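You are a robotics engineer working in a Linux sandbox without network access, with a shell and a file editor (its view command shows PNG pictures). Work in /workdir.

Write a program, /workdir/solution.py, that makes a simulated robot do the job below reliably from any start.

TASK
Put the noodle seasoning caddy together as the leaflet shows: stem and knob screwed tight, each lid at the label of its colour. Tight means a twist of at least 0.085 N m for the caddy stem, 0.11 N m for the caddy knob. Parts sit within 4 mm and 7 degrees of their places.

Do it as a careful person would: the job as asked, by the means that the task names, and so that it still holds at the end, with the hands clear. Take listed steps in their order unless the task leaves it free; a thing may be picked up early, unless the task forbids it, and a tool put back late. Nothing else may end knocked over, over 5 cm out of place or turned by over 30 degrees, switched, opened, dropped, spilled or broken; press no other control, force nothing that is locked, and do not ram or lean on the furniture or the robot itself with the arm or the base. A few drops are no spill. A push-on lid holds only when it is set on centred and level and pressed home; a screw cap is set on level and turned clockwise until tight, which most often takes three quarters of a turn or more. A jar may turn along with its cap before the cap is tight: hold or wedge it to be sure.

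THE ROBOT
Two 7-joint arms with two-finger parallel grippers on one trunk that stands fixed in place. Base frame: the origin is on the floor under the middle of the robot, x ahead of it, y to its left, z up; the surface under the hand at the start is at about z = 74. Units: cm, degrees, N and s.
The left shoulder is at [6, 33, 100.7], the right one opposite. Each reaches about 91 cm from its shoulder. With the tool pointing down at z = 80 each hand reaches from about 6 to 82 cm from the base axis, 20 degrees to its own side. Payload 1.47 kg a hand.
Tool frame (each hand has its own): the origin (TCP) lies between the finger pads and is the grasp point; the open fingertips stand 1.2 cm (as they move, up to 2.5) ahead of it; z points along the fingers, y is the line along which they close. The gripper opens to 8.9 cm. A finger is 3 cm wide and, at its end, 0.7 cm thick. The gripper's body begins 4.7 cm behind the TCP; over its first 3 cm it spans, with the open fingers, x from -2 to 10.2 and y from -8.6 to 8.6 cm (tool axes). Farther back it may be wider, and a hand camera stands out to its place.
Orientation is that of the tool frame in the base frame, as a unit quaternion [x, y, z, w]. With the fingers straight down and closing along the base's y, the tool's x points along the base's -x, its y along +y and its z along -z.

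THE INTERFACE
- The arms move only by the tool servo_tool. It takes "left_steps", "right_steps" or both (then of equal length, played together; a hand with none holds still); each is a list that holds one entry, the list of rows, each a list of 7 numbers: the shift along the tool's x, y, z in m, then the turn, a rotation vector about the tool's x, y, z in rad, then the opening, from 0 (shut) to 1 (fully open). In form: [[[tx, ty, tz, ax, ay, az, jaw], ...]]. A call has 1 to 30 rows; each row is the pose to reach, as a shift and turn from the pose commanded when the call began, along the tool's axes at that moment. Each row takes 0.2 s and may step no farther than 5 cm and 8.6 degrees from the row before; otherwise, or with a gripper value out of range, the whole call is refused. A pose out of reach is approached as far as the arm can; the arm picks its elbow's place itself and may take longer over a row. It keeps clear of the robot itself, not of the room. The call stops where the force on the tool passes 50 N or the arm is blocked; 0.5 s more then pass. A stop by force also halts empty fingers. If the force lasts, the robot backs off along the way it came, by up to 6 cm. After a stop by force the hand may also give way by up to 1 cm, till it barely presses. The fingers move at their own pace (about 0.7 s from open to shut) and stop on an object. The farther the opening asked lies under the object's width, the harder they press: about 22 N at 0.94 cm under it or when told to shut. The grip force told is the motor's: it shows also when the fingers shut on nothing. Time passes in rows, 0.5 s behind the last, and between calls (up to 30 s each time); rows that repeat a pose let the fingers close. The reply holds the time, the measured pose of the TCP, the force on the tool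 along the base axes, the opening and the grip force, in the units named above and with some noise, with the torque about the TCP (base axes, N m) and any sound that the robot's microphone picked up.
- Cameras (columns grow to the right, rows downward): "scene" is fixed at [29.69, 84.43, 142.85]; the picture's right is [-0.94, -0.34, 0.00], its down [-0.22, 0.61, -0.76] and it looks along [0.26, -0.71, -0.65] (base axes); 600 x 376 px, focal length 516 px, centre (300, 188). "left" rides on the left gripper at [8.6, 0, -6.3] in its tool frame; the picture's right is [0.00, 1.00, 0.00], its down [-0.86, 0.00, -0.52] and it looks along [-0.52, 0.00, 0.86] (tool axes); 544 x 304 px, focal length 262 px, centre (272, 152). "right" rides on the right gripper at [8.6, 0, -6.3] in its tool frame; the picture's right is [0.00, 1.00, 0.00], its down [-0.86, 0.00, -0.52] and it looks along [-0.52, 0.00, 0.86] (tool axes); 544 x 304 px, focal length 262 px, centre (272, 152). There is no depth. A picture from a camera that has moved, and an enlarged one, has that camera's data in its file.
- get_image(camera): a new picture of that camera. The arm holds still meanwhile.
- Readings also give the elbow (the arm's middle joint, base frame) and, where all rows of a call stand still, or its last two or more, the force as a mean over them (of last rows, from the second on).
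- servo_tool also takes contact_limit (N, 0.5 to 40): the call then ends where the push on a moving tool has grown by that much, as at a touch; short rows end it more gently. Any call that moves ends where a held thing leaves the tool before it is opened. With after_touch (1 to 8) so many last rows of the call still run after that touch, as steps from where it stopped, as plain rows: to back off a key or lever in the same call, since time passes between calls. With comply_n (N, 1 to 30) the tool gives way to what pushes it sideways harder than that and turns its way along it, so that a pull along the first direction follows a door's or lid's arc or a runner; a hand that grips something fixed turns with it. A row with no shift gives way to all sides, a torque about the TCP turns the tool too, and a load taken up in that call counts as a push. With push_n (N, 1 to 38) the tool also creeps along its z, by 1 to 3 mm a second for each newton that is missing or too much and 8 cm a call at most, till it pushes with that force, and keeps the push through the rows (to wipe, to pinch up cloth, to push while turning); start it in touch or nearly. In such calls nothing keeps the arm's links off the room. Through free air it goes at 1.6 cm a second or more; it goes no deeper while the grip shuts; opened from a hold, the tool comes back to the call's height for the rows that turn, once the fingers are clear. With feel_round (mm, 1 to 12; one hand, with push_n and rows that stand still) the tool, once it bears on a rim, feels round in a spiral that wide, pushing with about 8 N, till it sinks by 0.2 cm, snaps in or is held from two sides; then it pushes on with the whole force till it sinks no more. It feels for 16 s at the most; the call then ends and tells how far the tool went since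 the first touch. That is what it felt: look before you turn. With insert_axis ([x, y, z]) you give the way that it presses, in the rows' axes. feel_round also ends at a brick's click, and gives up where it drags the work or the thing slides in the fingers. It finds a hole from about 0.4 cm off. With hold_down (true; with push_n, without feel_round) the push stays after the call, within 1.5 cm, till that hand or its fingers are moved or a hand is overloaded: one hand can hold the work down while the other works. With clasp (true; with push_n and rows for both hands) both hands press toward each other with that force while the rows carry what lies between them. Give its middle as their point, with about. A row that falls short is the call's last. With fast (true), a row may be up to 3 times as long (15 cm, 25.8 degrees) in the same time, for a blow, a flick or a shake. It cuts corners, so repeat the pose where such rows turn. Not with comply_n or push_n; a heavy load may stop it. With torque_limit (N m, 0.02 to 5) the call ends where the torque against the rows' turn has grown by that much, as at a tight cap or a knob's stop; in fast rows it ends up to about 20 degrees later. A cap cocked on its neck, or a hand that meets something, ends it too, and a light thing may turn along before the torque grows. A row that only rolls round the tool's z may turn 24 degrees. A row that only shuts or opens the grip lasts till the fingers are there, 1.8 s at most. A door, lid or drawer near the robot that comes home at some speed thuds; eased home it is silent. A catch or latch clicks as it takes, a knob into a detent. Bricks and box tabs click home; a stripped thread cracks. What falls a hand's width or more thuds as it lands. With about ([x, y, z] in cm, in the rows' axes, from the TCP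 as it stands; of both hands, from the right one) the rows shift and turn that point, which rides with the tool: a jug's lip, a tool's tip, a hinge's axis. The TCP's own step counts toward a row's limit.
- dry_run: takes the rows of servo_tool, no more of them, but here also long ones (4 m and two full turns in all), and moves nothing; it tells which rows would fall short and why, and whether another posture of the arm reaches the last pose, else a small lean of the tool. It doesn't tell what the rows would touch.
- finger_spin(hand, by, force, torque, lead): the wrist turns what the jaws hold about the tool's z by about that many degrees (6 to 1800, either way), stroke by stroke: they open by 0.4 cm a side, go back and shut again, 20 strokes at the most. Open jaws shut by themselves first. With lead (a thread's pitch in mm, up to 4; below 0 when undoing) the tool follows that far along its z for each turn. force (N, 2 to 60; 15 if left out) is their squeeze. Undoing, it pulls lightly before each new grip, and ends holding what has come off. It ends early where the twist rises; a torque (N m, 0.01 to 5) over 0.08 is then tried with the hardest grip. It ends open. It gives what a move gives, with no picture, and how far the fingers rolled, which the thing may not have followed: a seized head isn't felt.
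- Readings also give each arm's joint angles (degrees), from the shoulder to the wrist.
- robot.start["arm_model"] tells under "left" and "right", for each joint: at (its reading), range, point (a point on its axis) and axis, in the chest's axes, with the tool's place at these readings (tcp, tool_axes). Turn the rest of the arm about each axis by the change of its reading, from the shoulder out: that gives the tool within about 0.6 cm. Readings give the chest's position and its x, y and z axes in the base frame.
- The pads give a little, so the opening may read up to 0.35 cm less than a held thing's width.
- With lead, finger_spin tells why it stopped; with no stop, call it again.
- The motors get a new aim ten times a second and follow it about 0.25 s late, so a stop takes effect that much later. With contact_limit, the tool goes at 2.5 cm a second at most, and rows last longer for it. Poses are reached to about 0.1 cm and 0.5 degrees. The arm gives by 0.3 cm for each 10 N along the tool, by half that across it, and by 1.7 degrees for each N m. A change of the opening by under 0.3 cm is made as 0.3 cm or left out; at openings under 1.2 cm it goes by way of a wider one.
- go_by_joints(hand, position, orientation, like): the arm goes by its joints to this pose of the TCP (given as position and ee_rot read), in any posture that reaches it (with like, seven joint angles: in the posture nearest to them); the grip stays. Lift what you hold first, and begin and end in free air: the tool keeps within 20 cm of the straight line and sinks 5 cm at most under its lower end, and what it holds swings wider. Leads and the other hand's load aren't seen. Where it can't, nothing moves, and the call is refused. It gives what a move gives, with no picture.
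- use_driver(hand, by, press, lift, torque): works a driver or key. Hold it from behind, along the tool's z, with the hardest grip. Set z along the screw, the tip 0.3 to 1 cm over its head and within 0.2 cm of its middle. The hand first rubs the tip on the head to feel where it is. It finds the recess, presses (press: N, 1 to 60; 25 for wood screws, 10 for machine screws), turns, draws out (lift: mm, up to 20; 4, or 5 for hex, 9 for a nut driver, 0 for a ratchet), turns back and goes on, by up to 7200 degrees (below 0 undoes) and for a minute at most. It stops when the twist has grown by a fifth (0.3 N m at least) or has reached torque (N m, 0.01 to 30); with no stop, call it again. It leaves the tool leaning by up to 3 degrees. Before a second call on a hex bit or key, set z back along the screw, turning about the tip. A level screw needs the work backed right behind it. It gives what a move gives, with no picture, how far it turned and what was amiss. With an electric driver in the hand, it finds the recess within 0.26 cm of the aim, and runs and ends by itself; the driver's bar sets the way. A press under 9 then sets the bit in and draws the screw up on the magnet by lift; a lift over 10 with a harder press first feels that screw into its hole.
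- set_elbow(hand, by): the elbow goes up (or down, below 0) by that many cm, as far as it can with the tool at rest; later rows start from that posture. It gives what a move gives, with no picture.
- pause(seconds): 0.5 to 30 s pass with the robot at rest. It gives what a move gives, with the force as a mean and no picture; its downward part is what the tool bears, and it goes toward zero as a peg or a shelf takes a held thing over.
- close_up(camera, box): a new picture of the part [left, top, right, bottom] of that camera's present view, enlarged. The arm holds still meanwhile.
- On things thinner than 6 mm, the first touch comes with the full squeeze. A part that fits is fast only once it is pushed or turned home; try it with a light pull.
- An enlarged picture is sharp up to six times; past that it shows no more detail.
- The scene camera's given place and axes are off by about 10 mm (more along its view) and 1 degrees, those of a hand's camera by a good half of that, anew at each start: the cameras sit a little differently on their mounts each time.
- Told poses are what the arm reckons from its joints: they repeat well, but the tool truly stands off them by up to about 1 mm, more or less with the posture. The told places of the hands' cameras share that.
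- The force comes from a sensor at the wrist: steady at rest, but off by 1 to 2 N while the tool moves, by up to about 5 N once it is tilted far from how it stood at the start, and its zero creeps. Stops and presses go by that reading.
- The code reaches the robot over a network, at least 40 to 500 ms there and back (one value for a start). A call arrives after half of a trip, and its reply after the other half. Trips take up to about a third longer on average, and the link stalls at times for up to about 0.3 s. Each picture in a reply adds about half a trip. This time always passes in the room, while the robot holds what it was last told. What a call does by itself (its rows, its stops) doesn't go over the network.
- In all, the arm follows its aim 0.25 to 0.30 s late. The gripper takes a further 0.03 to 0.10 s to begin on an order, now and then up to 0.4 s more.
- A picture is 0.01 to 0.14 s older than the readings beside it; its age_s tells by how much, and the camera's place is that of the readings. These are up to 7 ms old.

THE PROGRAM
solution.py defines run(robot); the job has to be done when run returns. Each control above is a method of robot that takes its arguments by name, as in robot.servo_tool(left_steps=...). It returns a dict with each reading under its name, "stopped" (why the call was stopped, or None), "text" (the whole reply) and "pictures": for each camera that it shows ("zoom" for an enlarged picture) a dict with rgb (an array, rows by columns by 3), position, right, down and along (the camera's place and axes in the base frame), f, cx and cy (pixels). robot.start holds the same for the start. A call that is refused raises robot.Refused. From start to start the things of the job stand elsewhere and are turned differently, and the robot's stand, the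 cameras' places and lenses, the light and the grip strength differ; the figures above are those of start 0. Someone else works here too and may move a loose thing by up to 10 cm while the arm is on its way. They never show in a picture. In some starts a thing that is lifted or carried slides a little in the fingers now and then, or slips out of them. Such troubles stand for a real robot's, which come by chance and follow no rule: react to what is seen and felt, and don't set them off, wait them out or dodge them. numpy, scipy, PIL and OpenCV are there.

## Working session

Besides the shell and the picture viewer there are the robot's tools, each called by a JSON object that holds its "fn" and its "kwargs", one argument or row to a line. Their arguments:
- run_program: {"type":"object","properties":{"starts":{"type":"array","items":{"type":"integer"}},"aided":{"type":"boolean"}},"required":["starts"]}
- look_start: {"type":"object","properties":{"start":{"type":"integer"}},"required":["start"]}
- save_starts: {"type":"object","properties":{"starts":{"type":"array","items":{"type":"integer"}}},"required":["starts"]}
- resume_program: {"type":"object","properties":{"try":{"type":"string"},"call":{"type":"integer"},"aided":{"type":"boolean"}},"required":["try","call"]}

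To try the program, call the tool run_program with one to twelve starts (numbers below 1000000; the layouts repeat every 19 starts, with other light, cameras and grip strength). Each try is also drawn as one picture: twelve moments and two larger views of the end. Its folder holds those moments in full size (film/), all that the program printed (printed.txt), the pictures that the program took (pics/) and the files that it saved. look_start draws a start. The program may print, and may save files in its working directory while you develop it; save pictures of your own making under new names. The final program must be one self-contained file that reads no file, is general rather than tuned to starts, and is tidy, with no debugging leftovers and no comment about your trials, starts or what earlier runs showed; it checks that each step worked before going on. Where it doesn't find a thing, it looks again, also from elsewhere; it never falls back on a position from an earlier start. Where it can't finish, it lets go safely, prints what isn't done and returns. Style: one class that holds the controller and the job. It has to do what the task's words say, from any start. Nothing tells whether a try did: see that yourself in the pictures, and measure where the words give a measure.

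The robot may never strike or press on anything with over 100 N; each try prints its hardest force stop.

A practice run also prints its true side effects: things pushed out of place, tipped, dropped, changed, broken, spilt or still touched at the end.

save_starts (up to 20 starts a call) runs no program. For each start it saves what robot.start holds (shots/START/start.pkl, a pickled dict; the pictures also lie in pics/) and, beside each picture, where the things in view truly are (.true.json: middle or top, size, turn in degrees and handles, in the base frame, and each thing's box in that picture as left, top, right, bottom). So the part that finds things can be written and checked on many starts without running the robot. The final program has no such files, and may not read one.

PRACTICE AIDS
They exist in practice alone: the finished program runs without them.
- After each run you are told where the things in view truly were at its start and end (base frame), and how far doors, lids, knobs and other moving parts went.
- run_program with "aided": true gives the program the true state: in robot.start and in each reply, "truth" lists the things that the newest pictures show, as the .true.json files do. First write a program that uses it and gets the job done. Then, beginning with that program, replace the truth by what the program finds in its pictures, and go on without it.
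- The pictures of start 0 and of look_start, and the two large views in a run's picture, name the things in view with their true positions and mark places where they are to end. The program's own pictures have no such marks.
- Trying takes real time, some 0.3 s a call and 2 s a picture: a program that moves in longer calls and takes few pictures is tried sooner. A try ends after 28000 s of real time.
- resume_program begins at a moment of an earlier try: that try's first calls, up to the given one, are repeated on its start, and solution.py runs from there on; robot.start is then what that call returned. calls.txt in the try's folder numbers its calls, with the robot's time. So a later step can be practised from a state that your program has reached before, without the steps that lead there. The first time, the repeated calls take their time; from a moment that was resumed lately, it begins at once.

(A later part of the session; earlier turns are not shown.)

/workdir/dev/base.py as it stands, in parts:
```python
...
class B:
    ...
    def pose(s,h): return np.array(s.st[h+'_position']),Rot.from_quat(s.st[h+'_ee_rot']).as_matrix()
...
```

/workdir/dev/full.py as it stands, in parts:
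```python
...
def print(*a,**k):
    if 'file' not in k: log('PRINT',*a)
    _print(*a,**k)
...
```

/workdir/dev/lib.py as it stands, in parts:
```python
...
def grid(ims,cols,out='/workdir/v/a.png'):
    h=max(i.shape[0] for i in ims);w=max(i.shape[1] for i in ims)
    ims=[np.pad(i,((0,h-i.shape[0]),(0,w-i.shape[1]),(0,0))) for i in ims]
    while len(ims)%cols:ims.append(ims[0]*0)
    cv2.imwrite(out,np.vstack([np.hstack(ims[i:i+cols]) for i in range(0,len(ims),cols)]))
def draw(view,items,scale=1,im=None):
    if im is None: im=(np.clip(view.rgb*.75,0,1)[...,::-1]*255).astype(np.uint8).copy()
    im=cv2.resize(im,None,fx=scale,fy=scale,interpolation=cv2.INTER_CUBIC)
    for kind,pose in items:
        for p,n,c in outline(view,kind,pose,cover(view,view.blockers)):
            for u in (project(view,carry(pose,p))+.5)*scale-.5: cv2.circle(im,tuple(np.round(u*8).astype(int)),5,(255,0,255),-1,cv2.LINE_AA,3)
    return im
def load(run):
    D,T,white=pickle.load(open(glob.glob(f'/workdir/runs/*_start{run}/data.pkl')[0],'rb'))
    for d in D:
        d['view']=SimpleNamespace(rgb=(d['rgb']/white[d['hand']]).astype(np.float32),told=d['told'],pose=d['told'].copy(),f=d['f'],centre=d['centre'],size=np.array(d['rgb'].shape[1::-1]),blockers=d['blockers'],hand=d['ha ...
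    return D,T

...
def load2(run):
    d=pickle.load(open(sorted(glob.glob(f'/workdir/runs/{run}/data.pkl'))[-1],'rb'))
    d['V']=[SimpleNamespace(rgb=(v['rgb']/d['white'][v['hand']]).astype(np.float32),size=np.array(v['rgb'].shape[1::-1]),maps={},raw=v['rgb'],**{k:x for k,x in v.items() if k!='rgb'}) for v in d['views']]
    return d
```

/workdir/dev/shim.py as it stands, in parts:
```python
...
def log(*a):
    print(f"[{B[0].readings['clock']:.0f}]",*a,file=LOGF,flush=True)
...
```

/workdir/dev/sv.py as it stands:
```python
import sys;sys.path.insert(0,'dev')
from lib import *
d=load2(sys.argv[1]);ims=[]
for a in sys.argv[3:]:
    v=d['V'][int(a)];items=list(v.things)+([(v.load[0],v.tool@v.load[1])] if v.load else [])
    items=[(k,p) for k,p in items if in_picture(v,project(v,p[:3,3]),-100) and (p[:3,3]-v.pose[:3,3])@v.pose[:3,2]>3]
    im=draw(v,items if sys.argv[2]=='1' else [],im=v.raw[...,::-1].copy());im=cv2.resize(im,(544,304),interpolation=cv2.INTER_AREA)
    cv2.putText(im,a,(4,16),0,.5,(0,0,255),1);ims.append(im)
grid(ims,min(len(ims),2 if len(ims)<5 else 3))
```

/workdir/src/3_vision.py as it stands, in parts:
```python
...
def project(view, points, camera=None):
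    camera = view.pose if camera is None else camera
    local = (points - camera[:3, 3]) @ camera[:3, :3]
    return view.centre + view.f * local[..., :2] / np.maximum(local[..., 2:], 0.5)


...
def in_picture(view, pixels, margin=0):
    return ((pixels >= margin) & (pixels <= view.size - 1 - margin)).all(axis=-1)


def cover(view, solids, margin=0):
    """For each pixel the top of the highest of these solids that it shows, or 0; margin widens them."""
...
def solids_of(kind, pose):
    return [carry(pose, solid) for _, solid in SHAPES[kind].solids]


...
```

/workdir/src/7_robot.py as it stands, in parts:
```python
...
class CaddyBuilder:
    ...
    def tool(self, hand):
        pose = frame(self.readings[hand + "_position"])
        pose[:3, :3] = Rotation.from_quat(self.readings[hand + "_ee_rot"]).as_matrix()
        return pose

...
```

View /workdir/v/a.png

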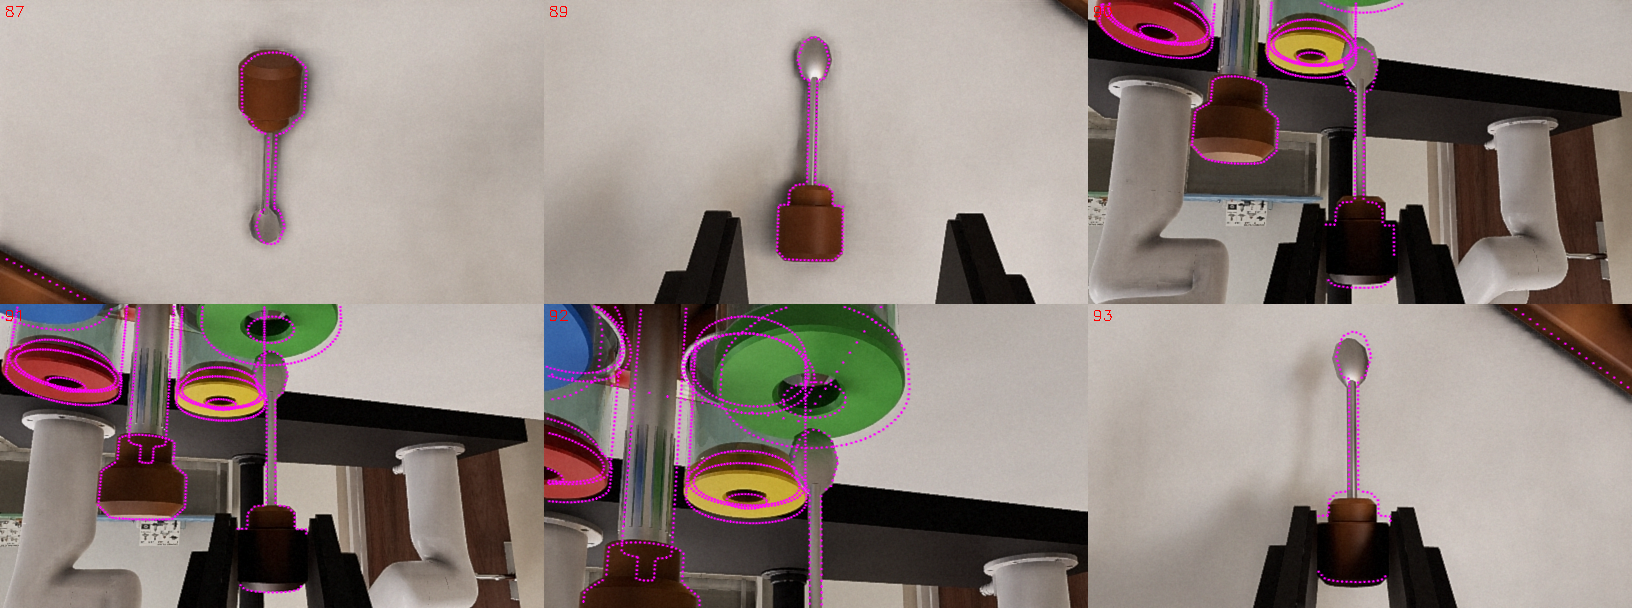

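```bash
cd /workdir && cat > dev/t13.py <<'E'
import sys;sys.path.insert(0,'dev')
from lib import *
d=load2('015_start3');v=d['V'][92]
for k,p in v.things:
    c=cover(v,solids_of(k,p));z=np.concatenate([(s-v.pose[:3,3])@v.pose[:3,2] for s in solids_of(k,p)]);print(k,(c>0).mean().round(2),z.min().round(1),z.max().round(1))
E
python3 dev/t13.py; cut -c1-190 runs/015_start7/log.txt | grep -v '^\[[0-9]*\]   \(down\|press\|spin\)' | sed -n 1,150p
```

```text
tray 0.18 6.5 30.6
leaflet 1.0 -22.6 8.3
block 0.0 14.5 27.1
spoon 0.0 8.6 15.8
spoon 0.0 4.8 12.5
spoon 0.0 29.1 35.9
stem 0.08 15.4 19.8
knob 0.03 13.8 17.6
pot 0.12 11.9 18.5
pot 0.12 19.9 26.5
pot 0.02 9.1 15.7
pot 0.08 17.1 23.7
green 0.13 11.6 17.2
yellow 0.04 19.7 25.2
blue 0.03 8.9 14.4
red 0.03 16.9 22.4
[33] recognise [0, 7] missing [] tray(49,10) leaflet(75,10) block(61,-21) red(45,-13) yellow(32,-10) green(50,-5) blue(41,-24) pot(33,5) pot(34,22) pot(47,28) pot(47,39) knob(61,37) spoon(65
[69] mount left [-0.17 -0.27 -0.15] [ 0.01 -0.3  -0.36]
[108] mount right [-0.51  0.58 -0.13] [-0.46 -0.31 -0.27]
[108] recognise [0, 7] missing [] tray(48,10) leaflet(74,10) block(59,-21) red(44,-13) yellow(31,-9) green(49,-5) blue(40,-23) pot(32,22) pot(31,6) pot(46,28) pot(47,40) knob(61,38) spoon(61
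[125] PRINT Setback: the spoon isn't where it seemed to be
[154]   refit tray [24, 25, 26, 27, 28, 29, 30, 31] True 0.73 [47.83  9.99 74.  ] err [-0.17 -0.01  0.  ]
[154] recognise [24, 31] missing [] tray(48,10) leaflet(74,10) block(59,-21) red(44,-13) yellow(31,-9) green(49,-5) blue(40,-23) pot(32,22) pot(31,6) pot(46,28) pot(47,40) knob(61,38) spoon(
[177] PRINT Setback: the spoon isn't where it seemed to be
[205]   refit tray [34, 35, 36, 37, 38, 39, 40, 41] True 0.72 [47.85  9.98 74.  ] err [-0.15 -0.02  0.  ]
[205] recognise [34, 41] missing [] tray(48,10) leaflet(74,10) block(59,-21) red(44,-13) yellow(31,-9) green(49,-5) blue(40,-23) pot(32,22) pot(46,28) pot(31,6) pot(47,40) knob(61,38) spoon(
[205] PLAN stem stan [56.59 -7.24] left SEAT [47.85  9.98] worth 1.00 w 1.6 open 3.8 z 85.1 yaw -40 lean [0. 0.] call 107
[218]   refit stem [43] True 0.97 [56.7  -7.24 74.  ] err [ 0.1  -0.04 -0.05]
[236]   load 44 0.81 d [-0.16  0.06  0.04] tilt 0.0 w 1.6 err [ 0.04 -0.06 -0.05]
[236]   refit tray [45] True 0.96 [48.03 10.04 74.  ] err [0.03 0.04 0.  ]
[370]   call finger_spin the twist at the wrist rose to the torque asked for []
[375]   twist 0.22 [47.87 10.17 87.02]
[378] PLAN knob stan [60.96 37.57] left SEAT [48.03 10.04] worth 1.00 w 3.6 open 5.8 z 77.5 yaw 0 lean [0. 0.] call 141
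[382]   refit knob [47] True 1.00 [61.1  37.57 74.  ] err [ 0.1  -0.03  0.  ]
[398]   load 48 0.90 d [ 0.01  0.02 -0.05] tilt 0.0 w 3.55 err [0.04 0.03 0.09]
[398]   refit tray [49] True 0.96 [47.98 10.15 74.  ] err [0.08 0.05 0.  ]
[398]   refit stem [50] True 0.68 [47.99 10.16 75.6 ] err [ 0.09  0.06 -0.05]
[571]   call finger_spin the twist at the wrist rose to the torque asked for []
[577]   twist 0.18 [47.89 10.16 90.68]
[579] PLAN pot stan [46.89 39.51] left SEAT [52.14  5.65] worth 0.79 w 5.4 open 7.6 z 80.1 yaw 10 lean [-26.  -5.] call 174
[587]   refit pot [52] True 0.66 [47.3  39.55 74.  ] err [0.3  0.05 0.  ]
[603] DROP pot from [47.3  39.55 74.  ] at [47.29 39.54 92.27] open 0.62 stopped in row 24 (left hand): the held thing left the tool; the commanded pose is now the measured one ['heard: thud
[603] PRINT Setback: the pot has left the fingers
[639]   refit tray [53, 54, 55, 56, 57, 58, 59, 60] True 0.78 [47.69 10.14 74.  ] err [-0.21 -0.06  0.  ]
[639] recognise [53, 60] missing [] tray(48,10) leaflet(74,10) block(59,-21) red(44,-13) yellow(31,-9) green(49,-5) blue(40,-23) pot(32,22) pot(31,6) pot(46,28) pot(30,38) spoon(61,1) spoon(
[653]   inspect pot 62 lying [26.64 37.24 76.7 ] axis [ 1.    0.04 -0.  ] 0.68 err [-0.07  0.06  0.  ]
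[653] PLAN pot stan [32.42 22.33] left SEAT [51.57  5.4 ] worth 0.79 w 5.4 open 7.6 z 80.1 yaw -20 lean [-24.   9.] call 213
[664]   refit pot [64] True 0.68 [33.03 22.27 74.  ] err [ 0.23 -0.03  0.  ]
[688]   load 65 0.85 d [0.07 0.02 0.43] tilt 1.5 w 5.26 err [ 0.1  -0.05 -0.03]
[688]   refit tray [66] True 0.71 [47.84 10.18 74.  ] err [-0.06 -0.02  0.  ]
[701] PLAN pot stan [31.46  5.81] left SEAT [52.58 14.05] worth 0.79 w 5.4 open 7.6 z 80.1 yaw -50 lean [-17.  20.] call 232
[711]   refit pot [68] True 0.69 [32.06  5.62 74.  ] err [ 0.16 -0.18  0.  ]
[736]   load 69 0.87 d [-0.18  0.05  0.09] tilt 0.0 w 5.34 err [0.03 0.08 0.02]
[736]   refit tray [70] True 0.74 [47.88 10.18 74.  ] err [-0.02 -0.02  0.  ]
[750] PLAN pot stan [45.64 28.31] left SEAT [43.12  6.32] worth 0.79 w 5.4 open 7.6 z 80.1 yaw -10 lean [-26.   5.] call 255
[755]   refit pot [72] True 0.65 [46.24 28.23 74.  ] err [ 0.24 -0.07  0.  ]
[760] PRINT Setback: the fingers met something on their way to the pot
[794]   refit tray [73, 74, 75, 76, 77, 78, 79, 80] True 0.79 [47.73 10.12 74.  ] err [-0.17 -0.08  0.  ]
[794] recognise [73, 80] missing [] tray(48,10) leaflet(74,10) block(59,-21) red(44,-13) yellow(31,-9) green(49,-5) blue(40,-23) pot(30,38) pot(43,34) spoon(61,1) spoon(66,15) spoon(27,-15) 
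[807]   inspect pot 82 lying [26.64 37.22 76.7 ] axis [ 1.    0.04 -0.  ] 0.66 err [-0.06  0.05  0.  ]
[819]   inspect pot 84 standing [43.58 34.18 74.  ] axis [0. 0. 1.] 0.83 err [-0.02  0.08  0.  ]
[819] PLAN pot stan [43.58 34.18] left SEAT [42.99  6.25] worth 0.71 w 5.4 open 7.6 z 81.1 yaw -0 lean [-26.  -0.] call 293
[829]   refit pot [86] True 0.65 [43.87 34.13 74.  ] err [0.27 0.03 0.  ]
[855]   load 87 0.76 d [-0.23  0.12  0.13] tilt 0.0 w 5.38 err [-0.1  -0.03  0.01]
[855]   refit tray [88] True 0.72 [47.83 10.19 74.  ] err [-0.07 -0.01  0.  ]
[867] PLAN pot lyin [26.64 37.22] left SHIFT [60. 36.] worth 0.68 w 5.4 open 7.6 z 78.0 yaw 2 lean [-42.  -2.] call 311
[882]   refit pot [90] True 0.63 [26.92 37.21 76.7 ] err [0.22 0.05 0.  ]
[897]   load 91 0.75 d [ 1.06 -0.02  1.09] tilt 15.5 w 5.38 err [ 0.33 -0.48  0.19]
[915]   inspect pot 93 standing [59.17 36.85 74.  ] axis [0. 0. 1.] 0.68 err [-0.03  0.05  0.  ]
[915] PLAN pot stan [59.17 36.85] left SEAT [43.98 14.95] worth 0.54 w 5.4 open 7.6 z 79.8 yaw -0 lean [-8. -0.] call 333
[924]   refit pot [95] True 0.61 [59.29 36.84 74.  ] err [0.09 0.04 0.  ]
[947]   load 96 0.82 d [-0.16 -0.09  0.14] tilt 0.0 w 5.38 err [-0.08 -0.04 -0.14]
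[947]   refit tray [97] True 0.74 [47.97 10.23 74.  ] err [0.07 0.03 0.  ]
[959] PLAN green stan [48.85 -5.06] left SEAT [51.89  5.52] worth 1.00 w 5.5 open 7.7 z 76.8 yaw -60 lean [0. 0.] call 352
[974]   refit green [99] True 0.79 [49.01 -4.98 74.  ] err [0.01 0.02 0.  ]
[994]   load 100 0.93 d [ 0.02  0.02 -0.06] tilt 0.0 w 5.5 err [0.07 0.01 0.07]
[994]   refit tray [101] True 0.91 [47.96 10.17 74.  ] err [ 0.06 -0.03  0.  ]
[1005] PLAN red stan [ 43.84 -12.75] right SEAT [44.1  14.93] worth 0.93 w 5.5 open 7.7 z 77.0 yaw 30 lean [-7. -4.] call 374
[1018]   refit red [103] True 0.91 [ 43.9  -12.67  74.  ] err [-0.1   0.03  0.  ]
[1040]   load 104 0.75 d [ 0.23 -0.19 -0.26] tilt 0.0 w 5.5 err [-0.13  0.2   0.25]
[1040]   refit tray [105] True 0.90 [47.79 10.3  74.  ] err [-0.11  0.1   0.  ]
[1053] PLAN yellow stan [31.36 -9.35] left SEAT [43.05  6.42] worth 0.92 w 5.5 open 7.7 z 77.0 yaw -90 lean [0. 8.] call 397
[1068]   refit yellow [107] True 0.99 [31.62 -9.23 74.  ] err [ 0.02 -0.13  0.  ]
[1090]   load 108 0.77 d [ 0.22 -0.   -0.15] tilt 0.0 w 5.5 err [-0.16 -0.17  0.12]
[1090]   refit tray [109] True 0.93 [47.85 10.19 74.  ] err [-0.05 -0.01  0.  ]
[1101] PLAN blue stan [ 39.94 -23.28] right SEAT [52.61 14.05] worth 0.84 w 5.5 open 7.7 z 77.0 yaw 20 lean [-8. -3.] call 420
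[1112]   refit blue [111] True 0.89 [ 40.03 -23.1   74.  ] err [-0.07  0.    0.  ]
[1134]   load 112 0.88 d [ 0.12 -0.06 -0.18] tilt 0.0 w 5.5 err [0.04 0.05 0.21]
[1134]   refit tray [113] True 0.89 [47.89 10.14 74.  ] err [-0.01 -0.06  0.  ]
[1155]   inspect spoon 115 lying [60.47  0.9  75.24] axis [-0.8  -0.58  0.16] 0.90 err [-0.07 -0.08 -0.04]
[1174]   inspect spoon 117 lying [65.64 14.99 75.24] axis [ 0.52 -0.84  0.15] 0.83 err [-0.03  0.05 -0.02]
[1192]   inspect spoon 119 lying [ 26.89 -14.21  75.24] axis [-0.4   0.9   0.16] 0.84 err [-0.12 -0.02 -0.05]
[1205]   inspect spoon 121 lying [74.44  6.59 75.24] axis [-0.17  0.96  0.21] 0.46 err [12.35  1.84 -0.19]
[1205] PLAN spoon lyin [ 26.89 -14.21] right SEAT [51.77  5.4 ] worth 0.69 w 2.5 open 4.3 z 77.5 yaw -63 lean [ 10. -39.] call 470
[1212]   refit spoon [123] True 0.87 [ 26.85 -14.21  75.24] err [-0.17 -0.02 -0.05]
[1232]   load 124 0.88 d [ 0.25 -0.01 -0.01] tilt 1.2 w 2.5 err [ 0.04 -0.13  0.03]
[1234]   load 125 0.85 d [-0.06  0.06 -0.05] tilt 0.7 w 2.5 err [ 0.09 -0.21  0.08]
[1234]   refit green [126] True 0.95 [51.77  5.41 81.7 ] err [-0.03 -0.09  0.  ]
[1255]   home -0.11 [-1.1, 1.2, 1.3]
[1258] PLAN spoon lyin [65.64 14.99] left SHIFT [69. -3.] worth 0.85 w 2.5 open 4.3 z 77.1 yaw -59 lean [-7. 11.] call 496
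[1273]   refit spoon [128] True 0.87 [65.72 14.82 75.24] err [ 0.06 -0.11 -0.02]
[1293]   load 129 0.89 d [ 0.07  0.03 -0.07] tilt 2.6 w 2.5 err [ 0.02  0.32 -0.1 ]
[1320]   inspect spoon 131 lying [68.64 -3.34 75.24] axis [-0.04  0.99  0.11] 0.91 err [-0.06  0.02  0.08]
[1320] PLAN spoon lyin [68.64 -3.34] left SEAT [52.62 14.02] worth 0.98 w 2.5 open 4.3 z 77.1 yaw -88 lean [  2. -43.] call 524
[1337]   refit spoon [133] True 0.90 [68.75 -3.19 75.24] err [0.03 0.17 0.08]
[1349] DROP spoon from [68.75 -3.19 75.24] at [68.74 -3.14 82.56] open 0.0 stopped in row 10 (left hand): the held thing left the tool; the commanded pose is now the measured one []
[1349] PRINT Setback: the spoon has left the fingers
[1384]   refit tray [134, 135, 136, 137, 138, 139, 140, 141] True 0.80 [47.71 10.14 74.  ] err [-0.19 -0.06  0.  ]
[1384] recognise [134, 141] missing [] tray(48,10) leaflet(74,10) block(59,-21) spoon(60,1) spoon(68,-6) spoon(50,-8)
[1403]   inspect spoon 143 lying [67.49 -5.95 75.24] axis [-0.03  1.   -0.01] 0.86 err [-0.02 -0.    0.07]
[1414]   inspect spoon 145 lying [50.2  -7.93 75.24] axis [ 0.23 -0.97  0.  ] 0.81 err [-0.06 -0.05  0.03]
[1414] PLAN spoon lyin [67.49 -5.95] left SEAT [52.45 14.01] worth 0.94 w 2.5 open 4.3 z 76.9 yaw -88 lean [  2. -50.] call 573
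[1432]   refit spoon [147] True 0.94 [67.6  -5.79 75.24] err [0.08 0.16 0.07]
[1450]   load 148 0.88 d [ 0.34 -0.05 -0.01] tilt 1.2 w 2.46 err [ 0.26  0.08 -0.06]
[1452]   load 149 0.88 d [0.24 0.   0.2 ] tilt 1.2 w 2.46 err [ 0.32  0.02 -0.04]
[1452]   refit blue [150] True 0.81 [52.91 14.05 81.7 ] err [0.31 0.05 0.  ]
[1475]   home -0.15 [-0.1, 0.0, 0.3]
[1478] PLAN spoon lyin [60.47  0.9 ] left SEAT [42.97  6.26] worth 0.31 w 2.5 open 3.4 z 77.4 yaw 32 lean [37. 34.] call 603
[1485]   refit spoon [152] True 0.90 [60.5   0.82 75.24] err [-0.03 -0.17 -0.04]
[1497] DROP spoon from [60.5   0.82 75.24] at [60.45  0.84 78.45] open 0.0 stopped in row 5 (left hand): the held thing left the tool; the commanded pose is now the measured one []
[1497] PRINT Setback: the spoon has left the fingers
[1534]   refit tray [153, 154, 155, 156, 157, 158, 159, 160] True 0.78 [47.7  10.15 74.  ] err [-0.2  -0.05  0.  ]
[1534] recognise [153, 160] missing [] tray(48,10) leaflet(74,10) block(59,-21) spoon(61,0) spoon(50,-8)
[1545]   inspect spoon 162 lying [61.46  0.27 75.24] axis [-0.82 -0.58 -0.03] 0.72 err [ 0.06 -0.02  0.11]
[1545] PLAN spoon lyin [61.46  0.27] left SEAT [42.96  6.27] worth 0.39 w 2.5 open 4.3 z 77.1 yaw 33 lean [37. 35.] call 642
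[1554]   refit spoon [164] True 0.89 [61.35  0.15 75.24] err [-0.07 -0.11  0.11]
[1577]   load 165 0.83 d [ 0.32 -0.04  0.02] tilt 0.5 w 2.5 err [ 0.12 -0.32 -0.11]
[1579]   load 166 0.85 d [-0.01  0.03 -0.04] tilt 0.6 w 2.5 err [ 0.12 -0.31 -0.02]
[1579]   refit yellow [167] True 0.89 [43.37  6.08 81.7 ] err [ 0.07 -0.32  0.  ]
[1600]   home -0.14 [0.2, 0.2, 1.3]
[1603] PLAN spoon lyin [50.2  -7.93] left SHIFT [63.  0.] worth 0.81 w 2.5 open 4.3 z 76.9 yaw -77 lean [ 1. -3.] call 670
[1609]   refit spoon [169] True 0.88 [50.27 -7.96 75.24] err [ 0.03 -0.07  0.03]
[1626]   load 170 1.00 d [-0.04 -0.06 -0.1 ] tilt 6.4 w 2.46 err [-0.01 -0.06  0.37]
[1646]   inspect spoon 172 lying [62.91  0.14 75.24] axis [0.47 0.88 0.03] 0.74 err [ 0.05 -0.02 -0.03]
[1646] PLAN spoon lyin [62.91  0.14] left SEAT [43.83 14.89] worth 0.90 w 2.5 open 4.3 z 77.0 yaw -118 lean [-22. -42.] call 692
[1652]   refit spoon [174] True 0.92 [62.98  0.29 75.24] err [ 0.13  0.13 -0.03]
[1678]   load 175 0.88 d [ 0.4   0.01 -0.04] tilt 1.6 w 2.46 err [ 0.16  0.35 -0.07]
[1680]   load 176 0.87 d [-0.04 -0.   -0.  ] tilt 0.3 w 2.46 err [ 0.15  0.32 -0.09]
[1680]   refit red [177] True 0.92 [44.21 15.2  81.7 ] err [0.11 0.3  0.  ]
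[1701]   home -0.16 [-0.9, 0.2, 0.2]
[1710] PRINT Not done: []
[1710] min right elbow y -45.79 pictures 178
```

```bash
cd /workdir && cat > dev/an.py <<'E'
import sys,re,glob
import numpy as np
for f in sorted(sum([glob.glob(f'/workdir/runs/{a}*/log.txt') for a in sys.argv[1:]],[])):
    print('==',f.split('/')[-2]);tw=[];hm=[];wg=0;mn=[]
    for l in open(f):
        l=l.rstrip();m=re.search(r'err \[([^\]]*)\]',l);e=np.array(m.group(1).split(),float) if m else np.zeros(3)
        if ' twist ' in l and 'call' not in l:tw.append(l.split()[2]);continue
        if '  home' in l:hm.append(l.split()[2]);continue
        if 'wiggle' in l:wg+=1;continue
        if ' mount ' in l:continue
        if 'finger_spin the twist' in l:continue
        s=re.search(r'(?:load \d+|True|\]) (\d\.\d\d) ',l);s=float(s.group(1)) if s and ('load' in l or 'refit' in l or 'inspect' in l) else 1
        w=re.search(r'worth (\S+)',l)
        if any(k in l for k in('PRINT','DROP','call ','False','SHIFT','Error','File','check')) and not('PLAN' in l and 'SHIFT' not in l) or np.linalg.norm(e)>0.42 or s<0.55 or w and float(w.group(1))<0.3 or 'missing [\'' in l:print(' ',re.sub(' +',' ',l)[:170])
    print('  twists',*tw,'homes',*hm,'wiggles',wg)
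E
python3 dev/an.py 015_start0 015_start2 015_start4 015_start12; python3 dev/sv.py 015_start7 1 0 1 2 3 4 7
```

```text
== 015_start0
  [1013] down False [57.28 20.15 83.98] [-0.5, -0.5, -0.1]
  [1027] PLAN spoon lyin [73.52 10.85] left SHIFT [66. 9.] worth 0.83 w 2.5 open 4.3 z 77.1 yaw -72 lean [ 4. -12.] call 354
  [1134] down False [56.33 28.91 84.08] [-0.6, 0.7, 0.0]
  [1149] PLAN spoon lyin [69.73 19.64] left SHIFT [72. 12.] worth 0.96 w 2.5 open 4.3 z 76.8 yaw -0 lean [ 0. -0.] call 409
  [1170] load 89 0.91 d [ 0.14 -0.06 -0.26] tilt 4.9 w 2.48 err [-0.02 -0.23 0.42]
  [1236] down False [49.17 18.52 84.25] [-0.5, 0.5, 0.2]
  [1249] PLAN spoon lyin [ 76.51 -10.35] right SHIFT [63. 3.] worth 0.23 w 2.8 open 4.4 z 78.0 yaw -8 lean [12. 2.] call 458
  [1369] down False [47.7 27.5 84.26] [-0.6, 0.0, -0.8]
  [1387] PRINT Not done: []
  twists 0.18 0.19 homes -0.12 -0.15 -0.16 -0.09 wiggles 1
== 015_start12
  [114] PLAN stem stan [74.55 10.1 ] left SHIFT [72. 18.] worth 0.93 w 1.6 open 3.8 z 85.3 yaw -20 lean [ 8. -3.] call 54
  [583] refit tray [39] False 0.37 [56.68 26.21 74. ] err [0.08 0.01 0. ]
  [1097] down False [62.18 29.38 84.08] [-0.4, 0.0, -0.7]
  [1148] load 83 0.75 d [ 0.25 0. -0.21] tilt 2.3 w 2.48 err [ 0.1 -0.44 0.03]
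  [1151] load 84 0.79 d [ 0.08 -0.02 0.02] tilt 0.4 w 2.48 err [ 0.15 -0.49 -0.02]
  [1151] refit green [85] True 0.95 [60.07 20.6 81.7 ] err [ 0.17 -0.4 0. ]
  [1164] down False [60.07 20.69 84.39] [0.1, -0.4, -0.1]
  [1179] PLAN spoon lyin [64.11 3.97] left SHIFT [57. 0.] worth 0.79 w 2.5 open 4.3 z 76.9 yaw 97 lean [-14. -18.] call 419
  [1264] PRINT Setback: the fingers missed the spoon
  [1313] PLAN spoon lyin [54.72 9.68] left SHIFT [60. -3.] worth 0.85 w 2.5 open 4.3 z 76.9 yaw -71 lean [-1. 3.] call 485
  [1411] load 110 0.81 d [ 0.43 0.03 -0.19] tilt 1.2 w 2.48 err [ 0.47 0.34 -0.07]
  [1413] load 111 0.79 d [-0.02 -0.02 0.1 ] tilt 1.3 w 2.48 err [ 0.36 0.25 -0.04]
  [1427] down False [53.9 31.54 84.24] [-1.0, -0.3, -0.2]
  [1439] PLAN spoon lyin [ 66.92 -10.62] left SHIFT [60. -6.] worth 0.53 w 2.8 open 4.4 z 77.7 yaw 17 lean [12. 2.] call 540
  [1544] down False [51.26 22.95 84.09] [-1.1, -0.7, -0.5]
  [1564] PRINT Not done: []
  twists 0.16 0.23 homes -0.09 -0.19 -0.11 -0.1 wiggles 1
== 015_start2
  [159] load 24 0.90 d [-0.03 0.08 -0.38] tilt 3.4 w 1.55 err [0.01 0.46 0.36]
  [162] load 26 0.69 d [ 0.01 0. -0.04] tilt 0.0 w 1.55 err [0.02 0.48 0.52]
  [1086] down False [49.4 22.62 84.03] [-0.8, 0.2, -0.7]
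  [1147] down False [46.33 14.78 84.27] [-0.7, 0.4, -0.1]
  [1160] PLAN spoon lyin [ 46.76 -17.44] left SHIFT [39. -9.] worth 0.58 w 0.3 open 2.1 z 77.1 yaw -155 lean [-8. -3.] call 393
  [1193] load 88 0.32 d [-0.04 0.35 0.1 ] tilt 1.8 w 0.36 err [-0.32 0.18 -0.21]
  [1270] refit red [95] True 0.74 [41.52 26.04 81.7 ] err [0.32 0.34 0. ]
  [1282] down False [41.48 25.92 84.33] [1.1, 0.8, -0.5]
  [1295] PLAN spoon lyin [59.71 -5.42] right SHIFT [39. 0.] worth 0.34 w 2.8 open 4.4 z 77.7 yaw 4 lean [-12. -1.] call 452
  [1408] down False [38.23 17.31 84.13] [-0.2, 2.6, -0.1]
  [1428] PRINT Not done: []
  twists 0.17 0.34 homes -0.21 -0.19 -0.18 -0.18 wiggles 4
== 015_start4
  [501] load 33 0.48 d [-0.03 -0.18 0.34] tilt 0.0 w 5.28 err [ 0.02 0.02 -0.04]
  [542] load 37 0.49 d [-0.2 0.01 0.16] tilt 0.0 w 5.41 err [-0.01 0.06 -0.09]
  [637] load 45 0.51 d [-0.21 -0.01 0.15] tilt 0.0 w 5.31 err [ 0.02 -0. -0.05]
  [895] down False [52.54 13.91 84.28] [-0.8, -0.3, 2.5]
  [946] down False [54.03 22.66 84.06] [-0.3, -0.7, 1.0]
  [998] down False [43.85 15.42 84.05] [-0.8, -0.2, 2.2]
  [1008] PLAN spoon lyin [60.93 10.36] left SHIFT [69. 12.] worth 0.67 w 0.3 open 2.1 z 76.7 yaw -49 lean [-0. 0.] call 409
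  [1029] load 90 0.73 d [ 0.35 -0.1 0.95] tilt 15.7 w 0.36 err [ 0.15 0.45 -0.3 ]
  [1088] down False [45.49 24.21 84.05] [-0.1, 0.5, -0.1]
  [1105] PRINT Not done: []
  twists 0.14 0.37 homes -0.14 -0.12 -0.13 -0.13 wiggles 0
```

View /workdir/v/a.png

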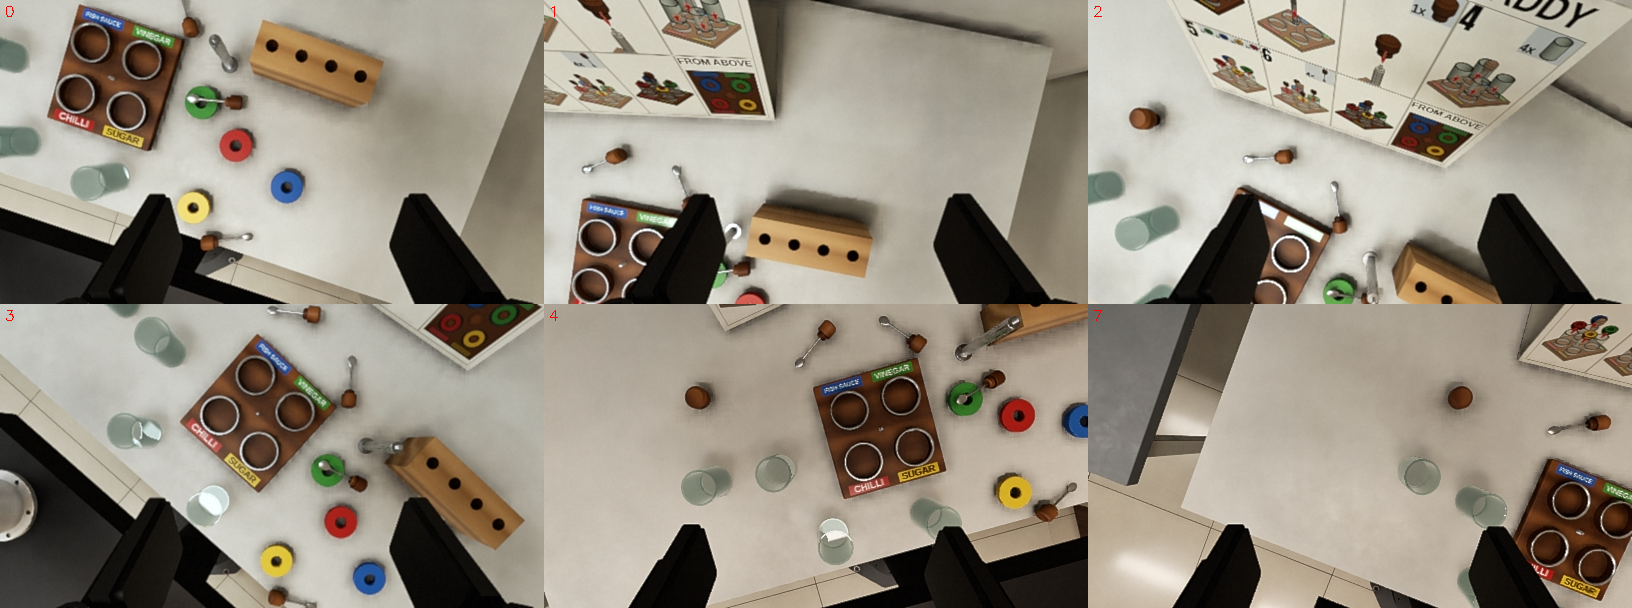

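```bash
cd /workdir && grep 'recognise\|PRINT' runs/015_start7/log.txt | sed 's/tray.*knob/../' | cut -c1-200 | head -12; cat dev/t10.py; ls runs | tr '\n' ' '; ls shots
```

```text
[33] recognise [0, 7] missing [] ..(61,37) spoon(65,15) spoon(62,1) spoon(28,-15) spoon(52,-10) stem(58,-8)
[108] recognise [0, 7] missing [] ..(61,38) spoon(61,1) spoon(66,15) spoon(27,-15) spoon(51,-10) stem(57,-7)
[125] PRINT Setback: the spoon isn't where it seemed to be
[154] recognise [24, 31] missing [] ..(61,38) spoon(61,1) spoon(66,15) spoon(27,-15) spoon(51,-10) stem(57,-7)
[177] PRINT Setback: the spoon isn't where it seemed to be
[205] recognise [34, 41] missing [] ..(61,38) spoon(61,1) spoon(66,15) spoon(27,-15) spoon(75,-1) stem(57,-7)
[603] PRINT Setback: the pot has left the fingers
[639] recognise [53, 60] missing [] tray(48,10) leaflet(74,10) block(59,-21) red(44,-13) yellow(31,-9) green(49,-5) blue(40,-23) pot(32,22) pot(31,6) pot(46,28) pot(30,38) spoon(61,1) spoon(66,15) spo
[760] PRINT Setback: the fingers met something on their way to the pot
[794] recognise [73, 80] missing [] tray(48,10) leaflet(74,10) block(59,-21) red(44,-13) yellow(31,-9) green(49,-5) blue(40,-23) pot(30,38) pot(43,34) spoon(61,1) spoon(66,15) spoon(27,-15) spoon(74,6
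[1349] PRINT Setback: the spoon has left the fingers
[1384] recognise [134, 141] missing [] tray(48,10) leaflet(74,10) block(59,-21) spoon(60,1) spoon(68,-6) spoon(50,-8)
import sys,time,os;sys.path.insert(0,'dev')
from lib import *
def sets():
    mounts=pickle.load(open('dev/mounts.pkl','rb'))
    for s in (1,3,5,6,12,16,17):
        D,T=load(s);V=[d['view'] for d in D if d['tag']=='survey']
        for v in V:v.pose=v.told@mounts[s,v.hand]
        yield f'old{s}',V,T
    seen=set()
    for r in sorted(glob.glob('runs/01[4-9]_*/data.pkl')+glob.glob('runs/0[2-9]*/data.pkl')):
        n=r.split('/')[1];s=int(n.split('start')[1])
        if s%19 in seen:continue
        seen.add(s%19);d=load2(n);V=d['V'][:8]
        for v in V:v.pose=v.told@d['mount'][v.hand]
        yield n,V,d['truth']
for name,V,T in sets():
    if len(sys.argv)>1 and not any(a in name for a in sys.argv[1:]):continue
    f=f'dev/cache_{name}.pkl'
    if not os.path.exists(f):pickle.dump([(t.kind,t.pose) for t in find_all(V,['tray','leaflet','block',*PAINTS,*['pot']*4,'knob'],[])],open(f,'wb'))
    found=[thing_at(*t) for t in pickle.load(open(f,'rb'))];out=[]
    for kind in ('stem','stem',*['spoon']*5):
        ex=hiders_of(None,found);guesses=candidates(V,kind,ex,4,unlikely(found))
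        fits=[(sc,fit(V,kind,P,on_table(.4,5*(kind=='spoon')),ex)) for sc,P in guesses if sc>max(.1,.65*guesses[0][0])]
        if not fits:out.append('-');continue
        sc,b=max(fits,key=lambda p:p[0]*p[1].support)
        c=carry(b.pose,{'spoon':(0,0,-2.45)}.get(kind,(0,0,0)));e=min(gap(c,t['centre']) for t in T if kindof(t['name'])==kind)
        extra=sum(t.kind==kind for t in found)>=(1 if kind=='stem' else 4)
        out.append(f"{'X' if extra else ''}{kind[:2]} {sc:.2f}/{b.support:.2f} e{e:.1f}"+(f'@{c[:2].round()}' if extra else ''))
        if not extra:found.append(thing_at(kind,b.pose))
    print(name,len(found),' | '.join(out))
002_start0 003_start0 004_start0 005_start0 006_start0 007_start0 008_start1 009_start1 010_start1 011_start12 011_start16 011_start17 011_start3 011_start5 011_start6 012_start0 012_start2 013_start0 013_start2 014_start0 014_start2 014_start4 014_start7 015_start0 015_start12 015_start2 015_start3 015_start4 015_start7 0
1
10
11
12
13
14
15
16
17
18
2
3
4
5
6
7
8
9
```

```bash
cd /workdir && python3 dev/sv.py 015_start7 1 22 23 32 33 98 99
```

```text
(no output)
```

View /workdir/v/a.png

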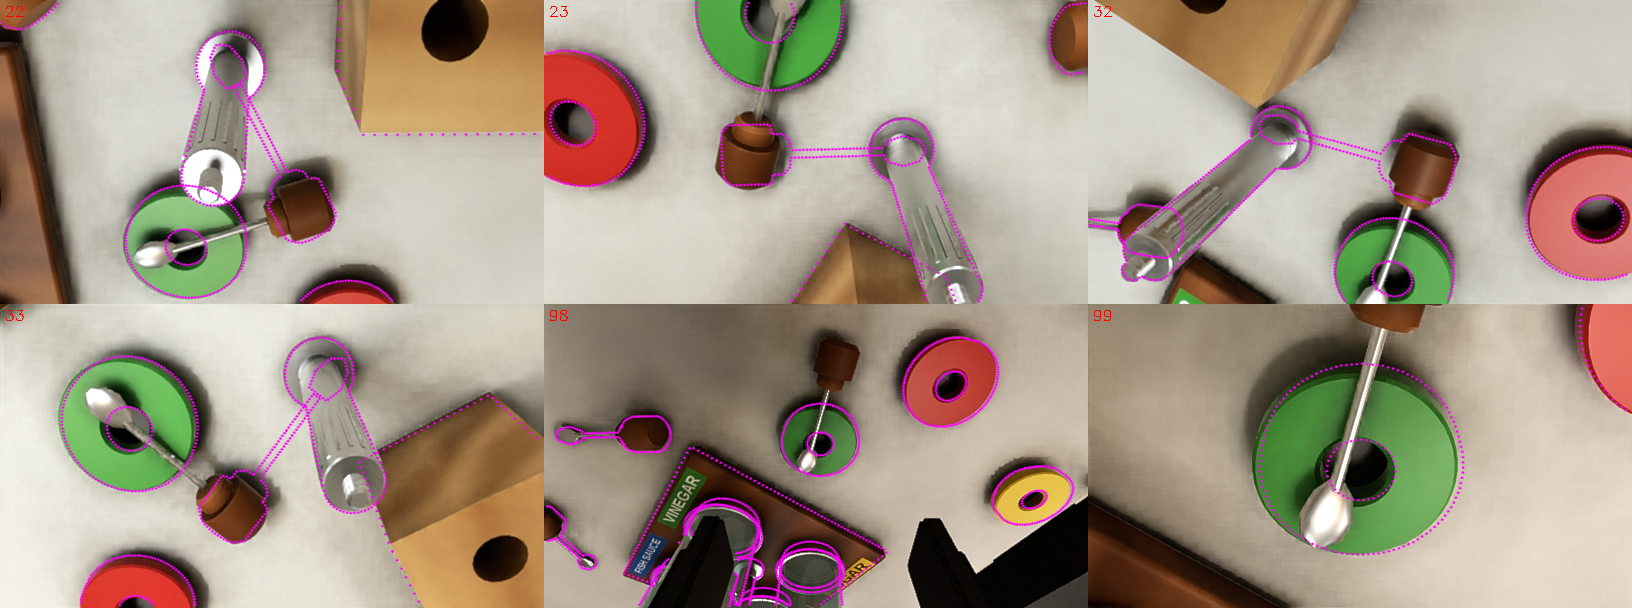

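```bash
cd /workdir && ls -ld --time-style=full-iso runs/015_start*/printed.txt solution.py | cut -c30-; sed -n 5,22p runs/015_start2/log.txt | cut -c1-170; grep -B3 -A3 'load 88' runs/015_start2/log.txt | cut -c1-170;  grep -B8 -A6 'missed the spoon' runs/015_start12/log.txt | cut -c1-170; grep -B3 -A5 'tray .39' runs/015_start12/log.txt | cut -c1-170
```

```text
3 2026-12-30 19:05:23.378052238 +0000 runs/015_start0/printed.txt
1 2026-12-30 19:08:10.762058355 +0000 runs/015_start12/printed.txt
3 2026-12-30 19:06:45.018055222 +0000 runs/015_start2/printed.txt
3 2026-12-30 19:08:02.482058053 +0000 runs/015_start3/printed.txt
3 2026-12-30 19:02:15.670045377 +0000 runs/015_start4/printed.txt
4 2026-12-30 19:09:34.950061432 +0000 runs/015_start7/printed.txt
7 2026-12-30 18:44:26.433983018 +0000 solution.py
[119] PLAN stem stan [48.32  0.65] left SEAT [43.29 19.57] worth 1.00 w 1.6 open 3.8 z 85.1 yaw -40 lean [0. 0.] call 57
[142]   refit stem [23] True 0.90 [48.47  0.51 74.  ] err [ 0.07 -0.09 -0.05]
[159]   load 24 0.90 d [-0.03  0.08 -0.38] tilt 3.4 w 1.55 err [0.01 0.46 0.36]
[159]   refit tray [25] True 0.96 [43.35 19.47 74.  ] err [-0.05  0.07  0.  ]
[162]   load 26 0.69 d [ 0.01  0.   -0.04] tilt 0.0 w 1.55 err [0.02 0.48 0.52]
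[162]   refit tray [27] True 0.95 [43.35 19.47 74.  ] err [-0.05  0.07  0.  ]
[169]   down True [43.37 19.49 76.49] [0.0, -0.4, -4.4]
[187]   wiggle [43.61 19.24 76.46] [-0.8, 2.6, 6.0]
[188]   press (5,) {} [43.57 19.18 76.47] [0.1, 2.2, 3.7]
[194]   load 28 0.71 d [-0.2   0.    0.02] tilt 0.0 w 1.55 err [0.02 0.24 0.24]
[194]   refit tray [29] True 0.96 [43.36 18.91 74.  ] err [-0.04  0.01  0.  ]
[199]   down True [43.37 18.86 76.4 ] [-0.2, 0.4, -0.6]
[217]   wiggle [43.45 19.25 76.27] [-5.0, -3.6, 9.0]
[219]   press (5,) {} [43.46 19.32 76.27] [-2.5, -3.3, 4.1]
[301]   spin 1080.0 [43.44 19.56 86.78]
[346]   call finger_spin the twist at the wrist rose to the torque asked for []
[346]   spin 458.0 [43.47 19.6  86.65]
[352]   twist 0.17 [43.47 19.6  86.65]
[1158]   home -0.19 [-0.7, 0.0, 0.7]
[1160] PLAN spoon lyin [ 46.76 -17.44] left SHIFT [39. -9.] worth 0.58 w 0.3 open 2.1 z 77.1 yaw -155 lean [-8. -3.] call 393
[1179]   refit spoon [87] True 0.85 [ 46.68 -17.55  75.24] err [-0.04  0.01  0.02]
[1193]   load 88 0.32 d [-0.04  0.35  0.1 ] tilt 1.8 w 0.36 err [-0.32  0.18 -0.21]
[1198]   down True [39.   -9.07 75.39] [0.0, 0.7, 0.3]
[1221]   inspect spoon 90 lying [39.83 -9.39 75.24] axis [0.52 0.85 0.01] 0.80 err [0.05 0.13 0.01]
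[1221] PLAN spoon lyin [39.83 -9.39] left SEAT [41.1  25.82] worth 0.82 w 2.5 open 4.3 z 77.0 yaw -122 lean [-21. -34.] call 422
[1177]   home -0.19 [-0.1, -0.8, 1.0]
[1179] PLAN spoon lyin [64.11  3.97] left SHIFT [57.  0.] worth 0.79 w 2.5 open 4.3 z 76.9 yaw 97 lean [-14. -18.] call 419
[1195]   refit spoon [87] True 0.96 [64.2   4.06 75.11] err [ 0.1   0.   -0.14]
[1222]   load 88 0.59 d [ 0.02 -0.21 -0.02] tilt 1.9 w 2.48 err [ 0.02 -0.02 -0.22]
[1228]   down True [56.98 -0.04 75.11] [-1.1, -0.4, 0.3]
[1244]   inspect spoon 90 lying [57.1   0.07 75.24] axis [-0.01  1.   -0.01] 0.73 err [ 0.02 -0.08  0.07]
[1244] PLAN spoon lyin [57.1   0.07] left SEAT [53.59 31.48] worth 0.86 w 2.5 open 4.3 z 76.9 yaw -90 lean [  0. -42.] call 447
[1252]   refit spoon [92] True 0.82 [57.1   0.16 75.24] err [0.01 0.01 0.07]
[1264] PRINT Setback: the fingers missed the spoon
[1300]   refit tray [93, 94, 95, 96, 97, 98, 99, 100] True 0.82 [56.52 26.2  74.  ] err [-0.08  0.    0.  ]
[1300] recognise [93, 100] missing [] tray(57,26) leaflet(81,22) block(73,-8) spoon(54,10) spoon(67,-11)
[1313]   inspect spoon 102 lying [54.72  9.68 75.24] axis [-0.33  0.94  0.  ] 0.81 err [ 0.04 -0.03  0.03]
[1313] PLAN spoon lyin [54.72  9.68] left SHIFT [60. -3.] worth 0.85 w 2.5 open 4.3 z 76.9 yaw -71 lean [-1.  3.] call 485
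[1325]   refit spoon [104] True 0.80 [54.67  9.58 75.24] err [-0.01 -0.13  0.03]
[1337]   load 105 0.80 d [ 0.1  -0.01 -0.11] tilt 1.0 w 2.44 err [-0.05 -0.18  0.07]
[555] PLAN pot stan [57.12 42.46] left SEAT [60.65 21.55] worth 0.79 w 5.4 open 7.6 z 80.1 yaw 10 lean [-26.  -5.] call 149
[561]   refit pot [37] True 0.69 [57.37 42.37 74.  ] err [ 0.27 -0.03  0.  ]
[583]   load 38 0.87 d [-0.16  0.06  0.05] tilt 0.0 w 5.41 err [-0.   -0.13  0.02]
[583]   refit tray [39] False 0.37 [56.68 26.21 74.  ] err [0.08 0.01 0.  ]
[592]   down True [59.66 20.93 75.65] [-0.2, -0.8, 0.7]
[595]   down True [59.7  20.92 75.65] [0.0, -0.8, 0.5]
[595]   press (9,) {} [59.7  20.92 75.65] [0.0, -0.8, 0.5]
[599] PLAN pot stan [56.5  56.14] left SEAT [61.87 29.34] worth 0.79 w 5.4 open 7.6 z 80.1 yaw 20 lean [-24.  -9.] call 168
[610]   refit pot [41] True 0.69 [56.58 56.03 74.  ] err [0.18 0.03 0.  ]
```

```bash
cd /workdir && cat > dev/sv2.py <<'E'
import sys;sys.path.insert(0,'dev')
from lib import *
ims=[];D={}
for a in sys.argv[2:]:
    r,i=a.split(':');d=D.get(r) or D.setdefault(r,load2(r))
    v=d['V'][int(i)];items=list(v.things)+([(v.load[0],v.tool@v.load[1])] if v.load else [])
    items=[(k,p) for k,p in items if in_picture(v,project(v,p[:3,3]),-100) and (p[:3,3]-v.pose[:3,3])@v.pose[:3,2]>3]
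    im=draw(v,items if sys.argv[1]=='1' else [],im=v.raw[...,::-1].copy());im=cv2.resize(im,(544,304),interpolation=cv2.INTER_AREA)
    cv2.putText(im,a,(4,16),0,.5,(0,0,255),1);ims.append(im)
grid(ims,min(len(ims),2 if len(ims)<5 else 3))
E
python3 dev/sv2.py 1 015_start2:24 015_start2:26 015_start2:88 015_start12:39 015_start4:33 015_start4:90
```

```text
(no output)
```

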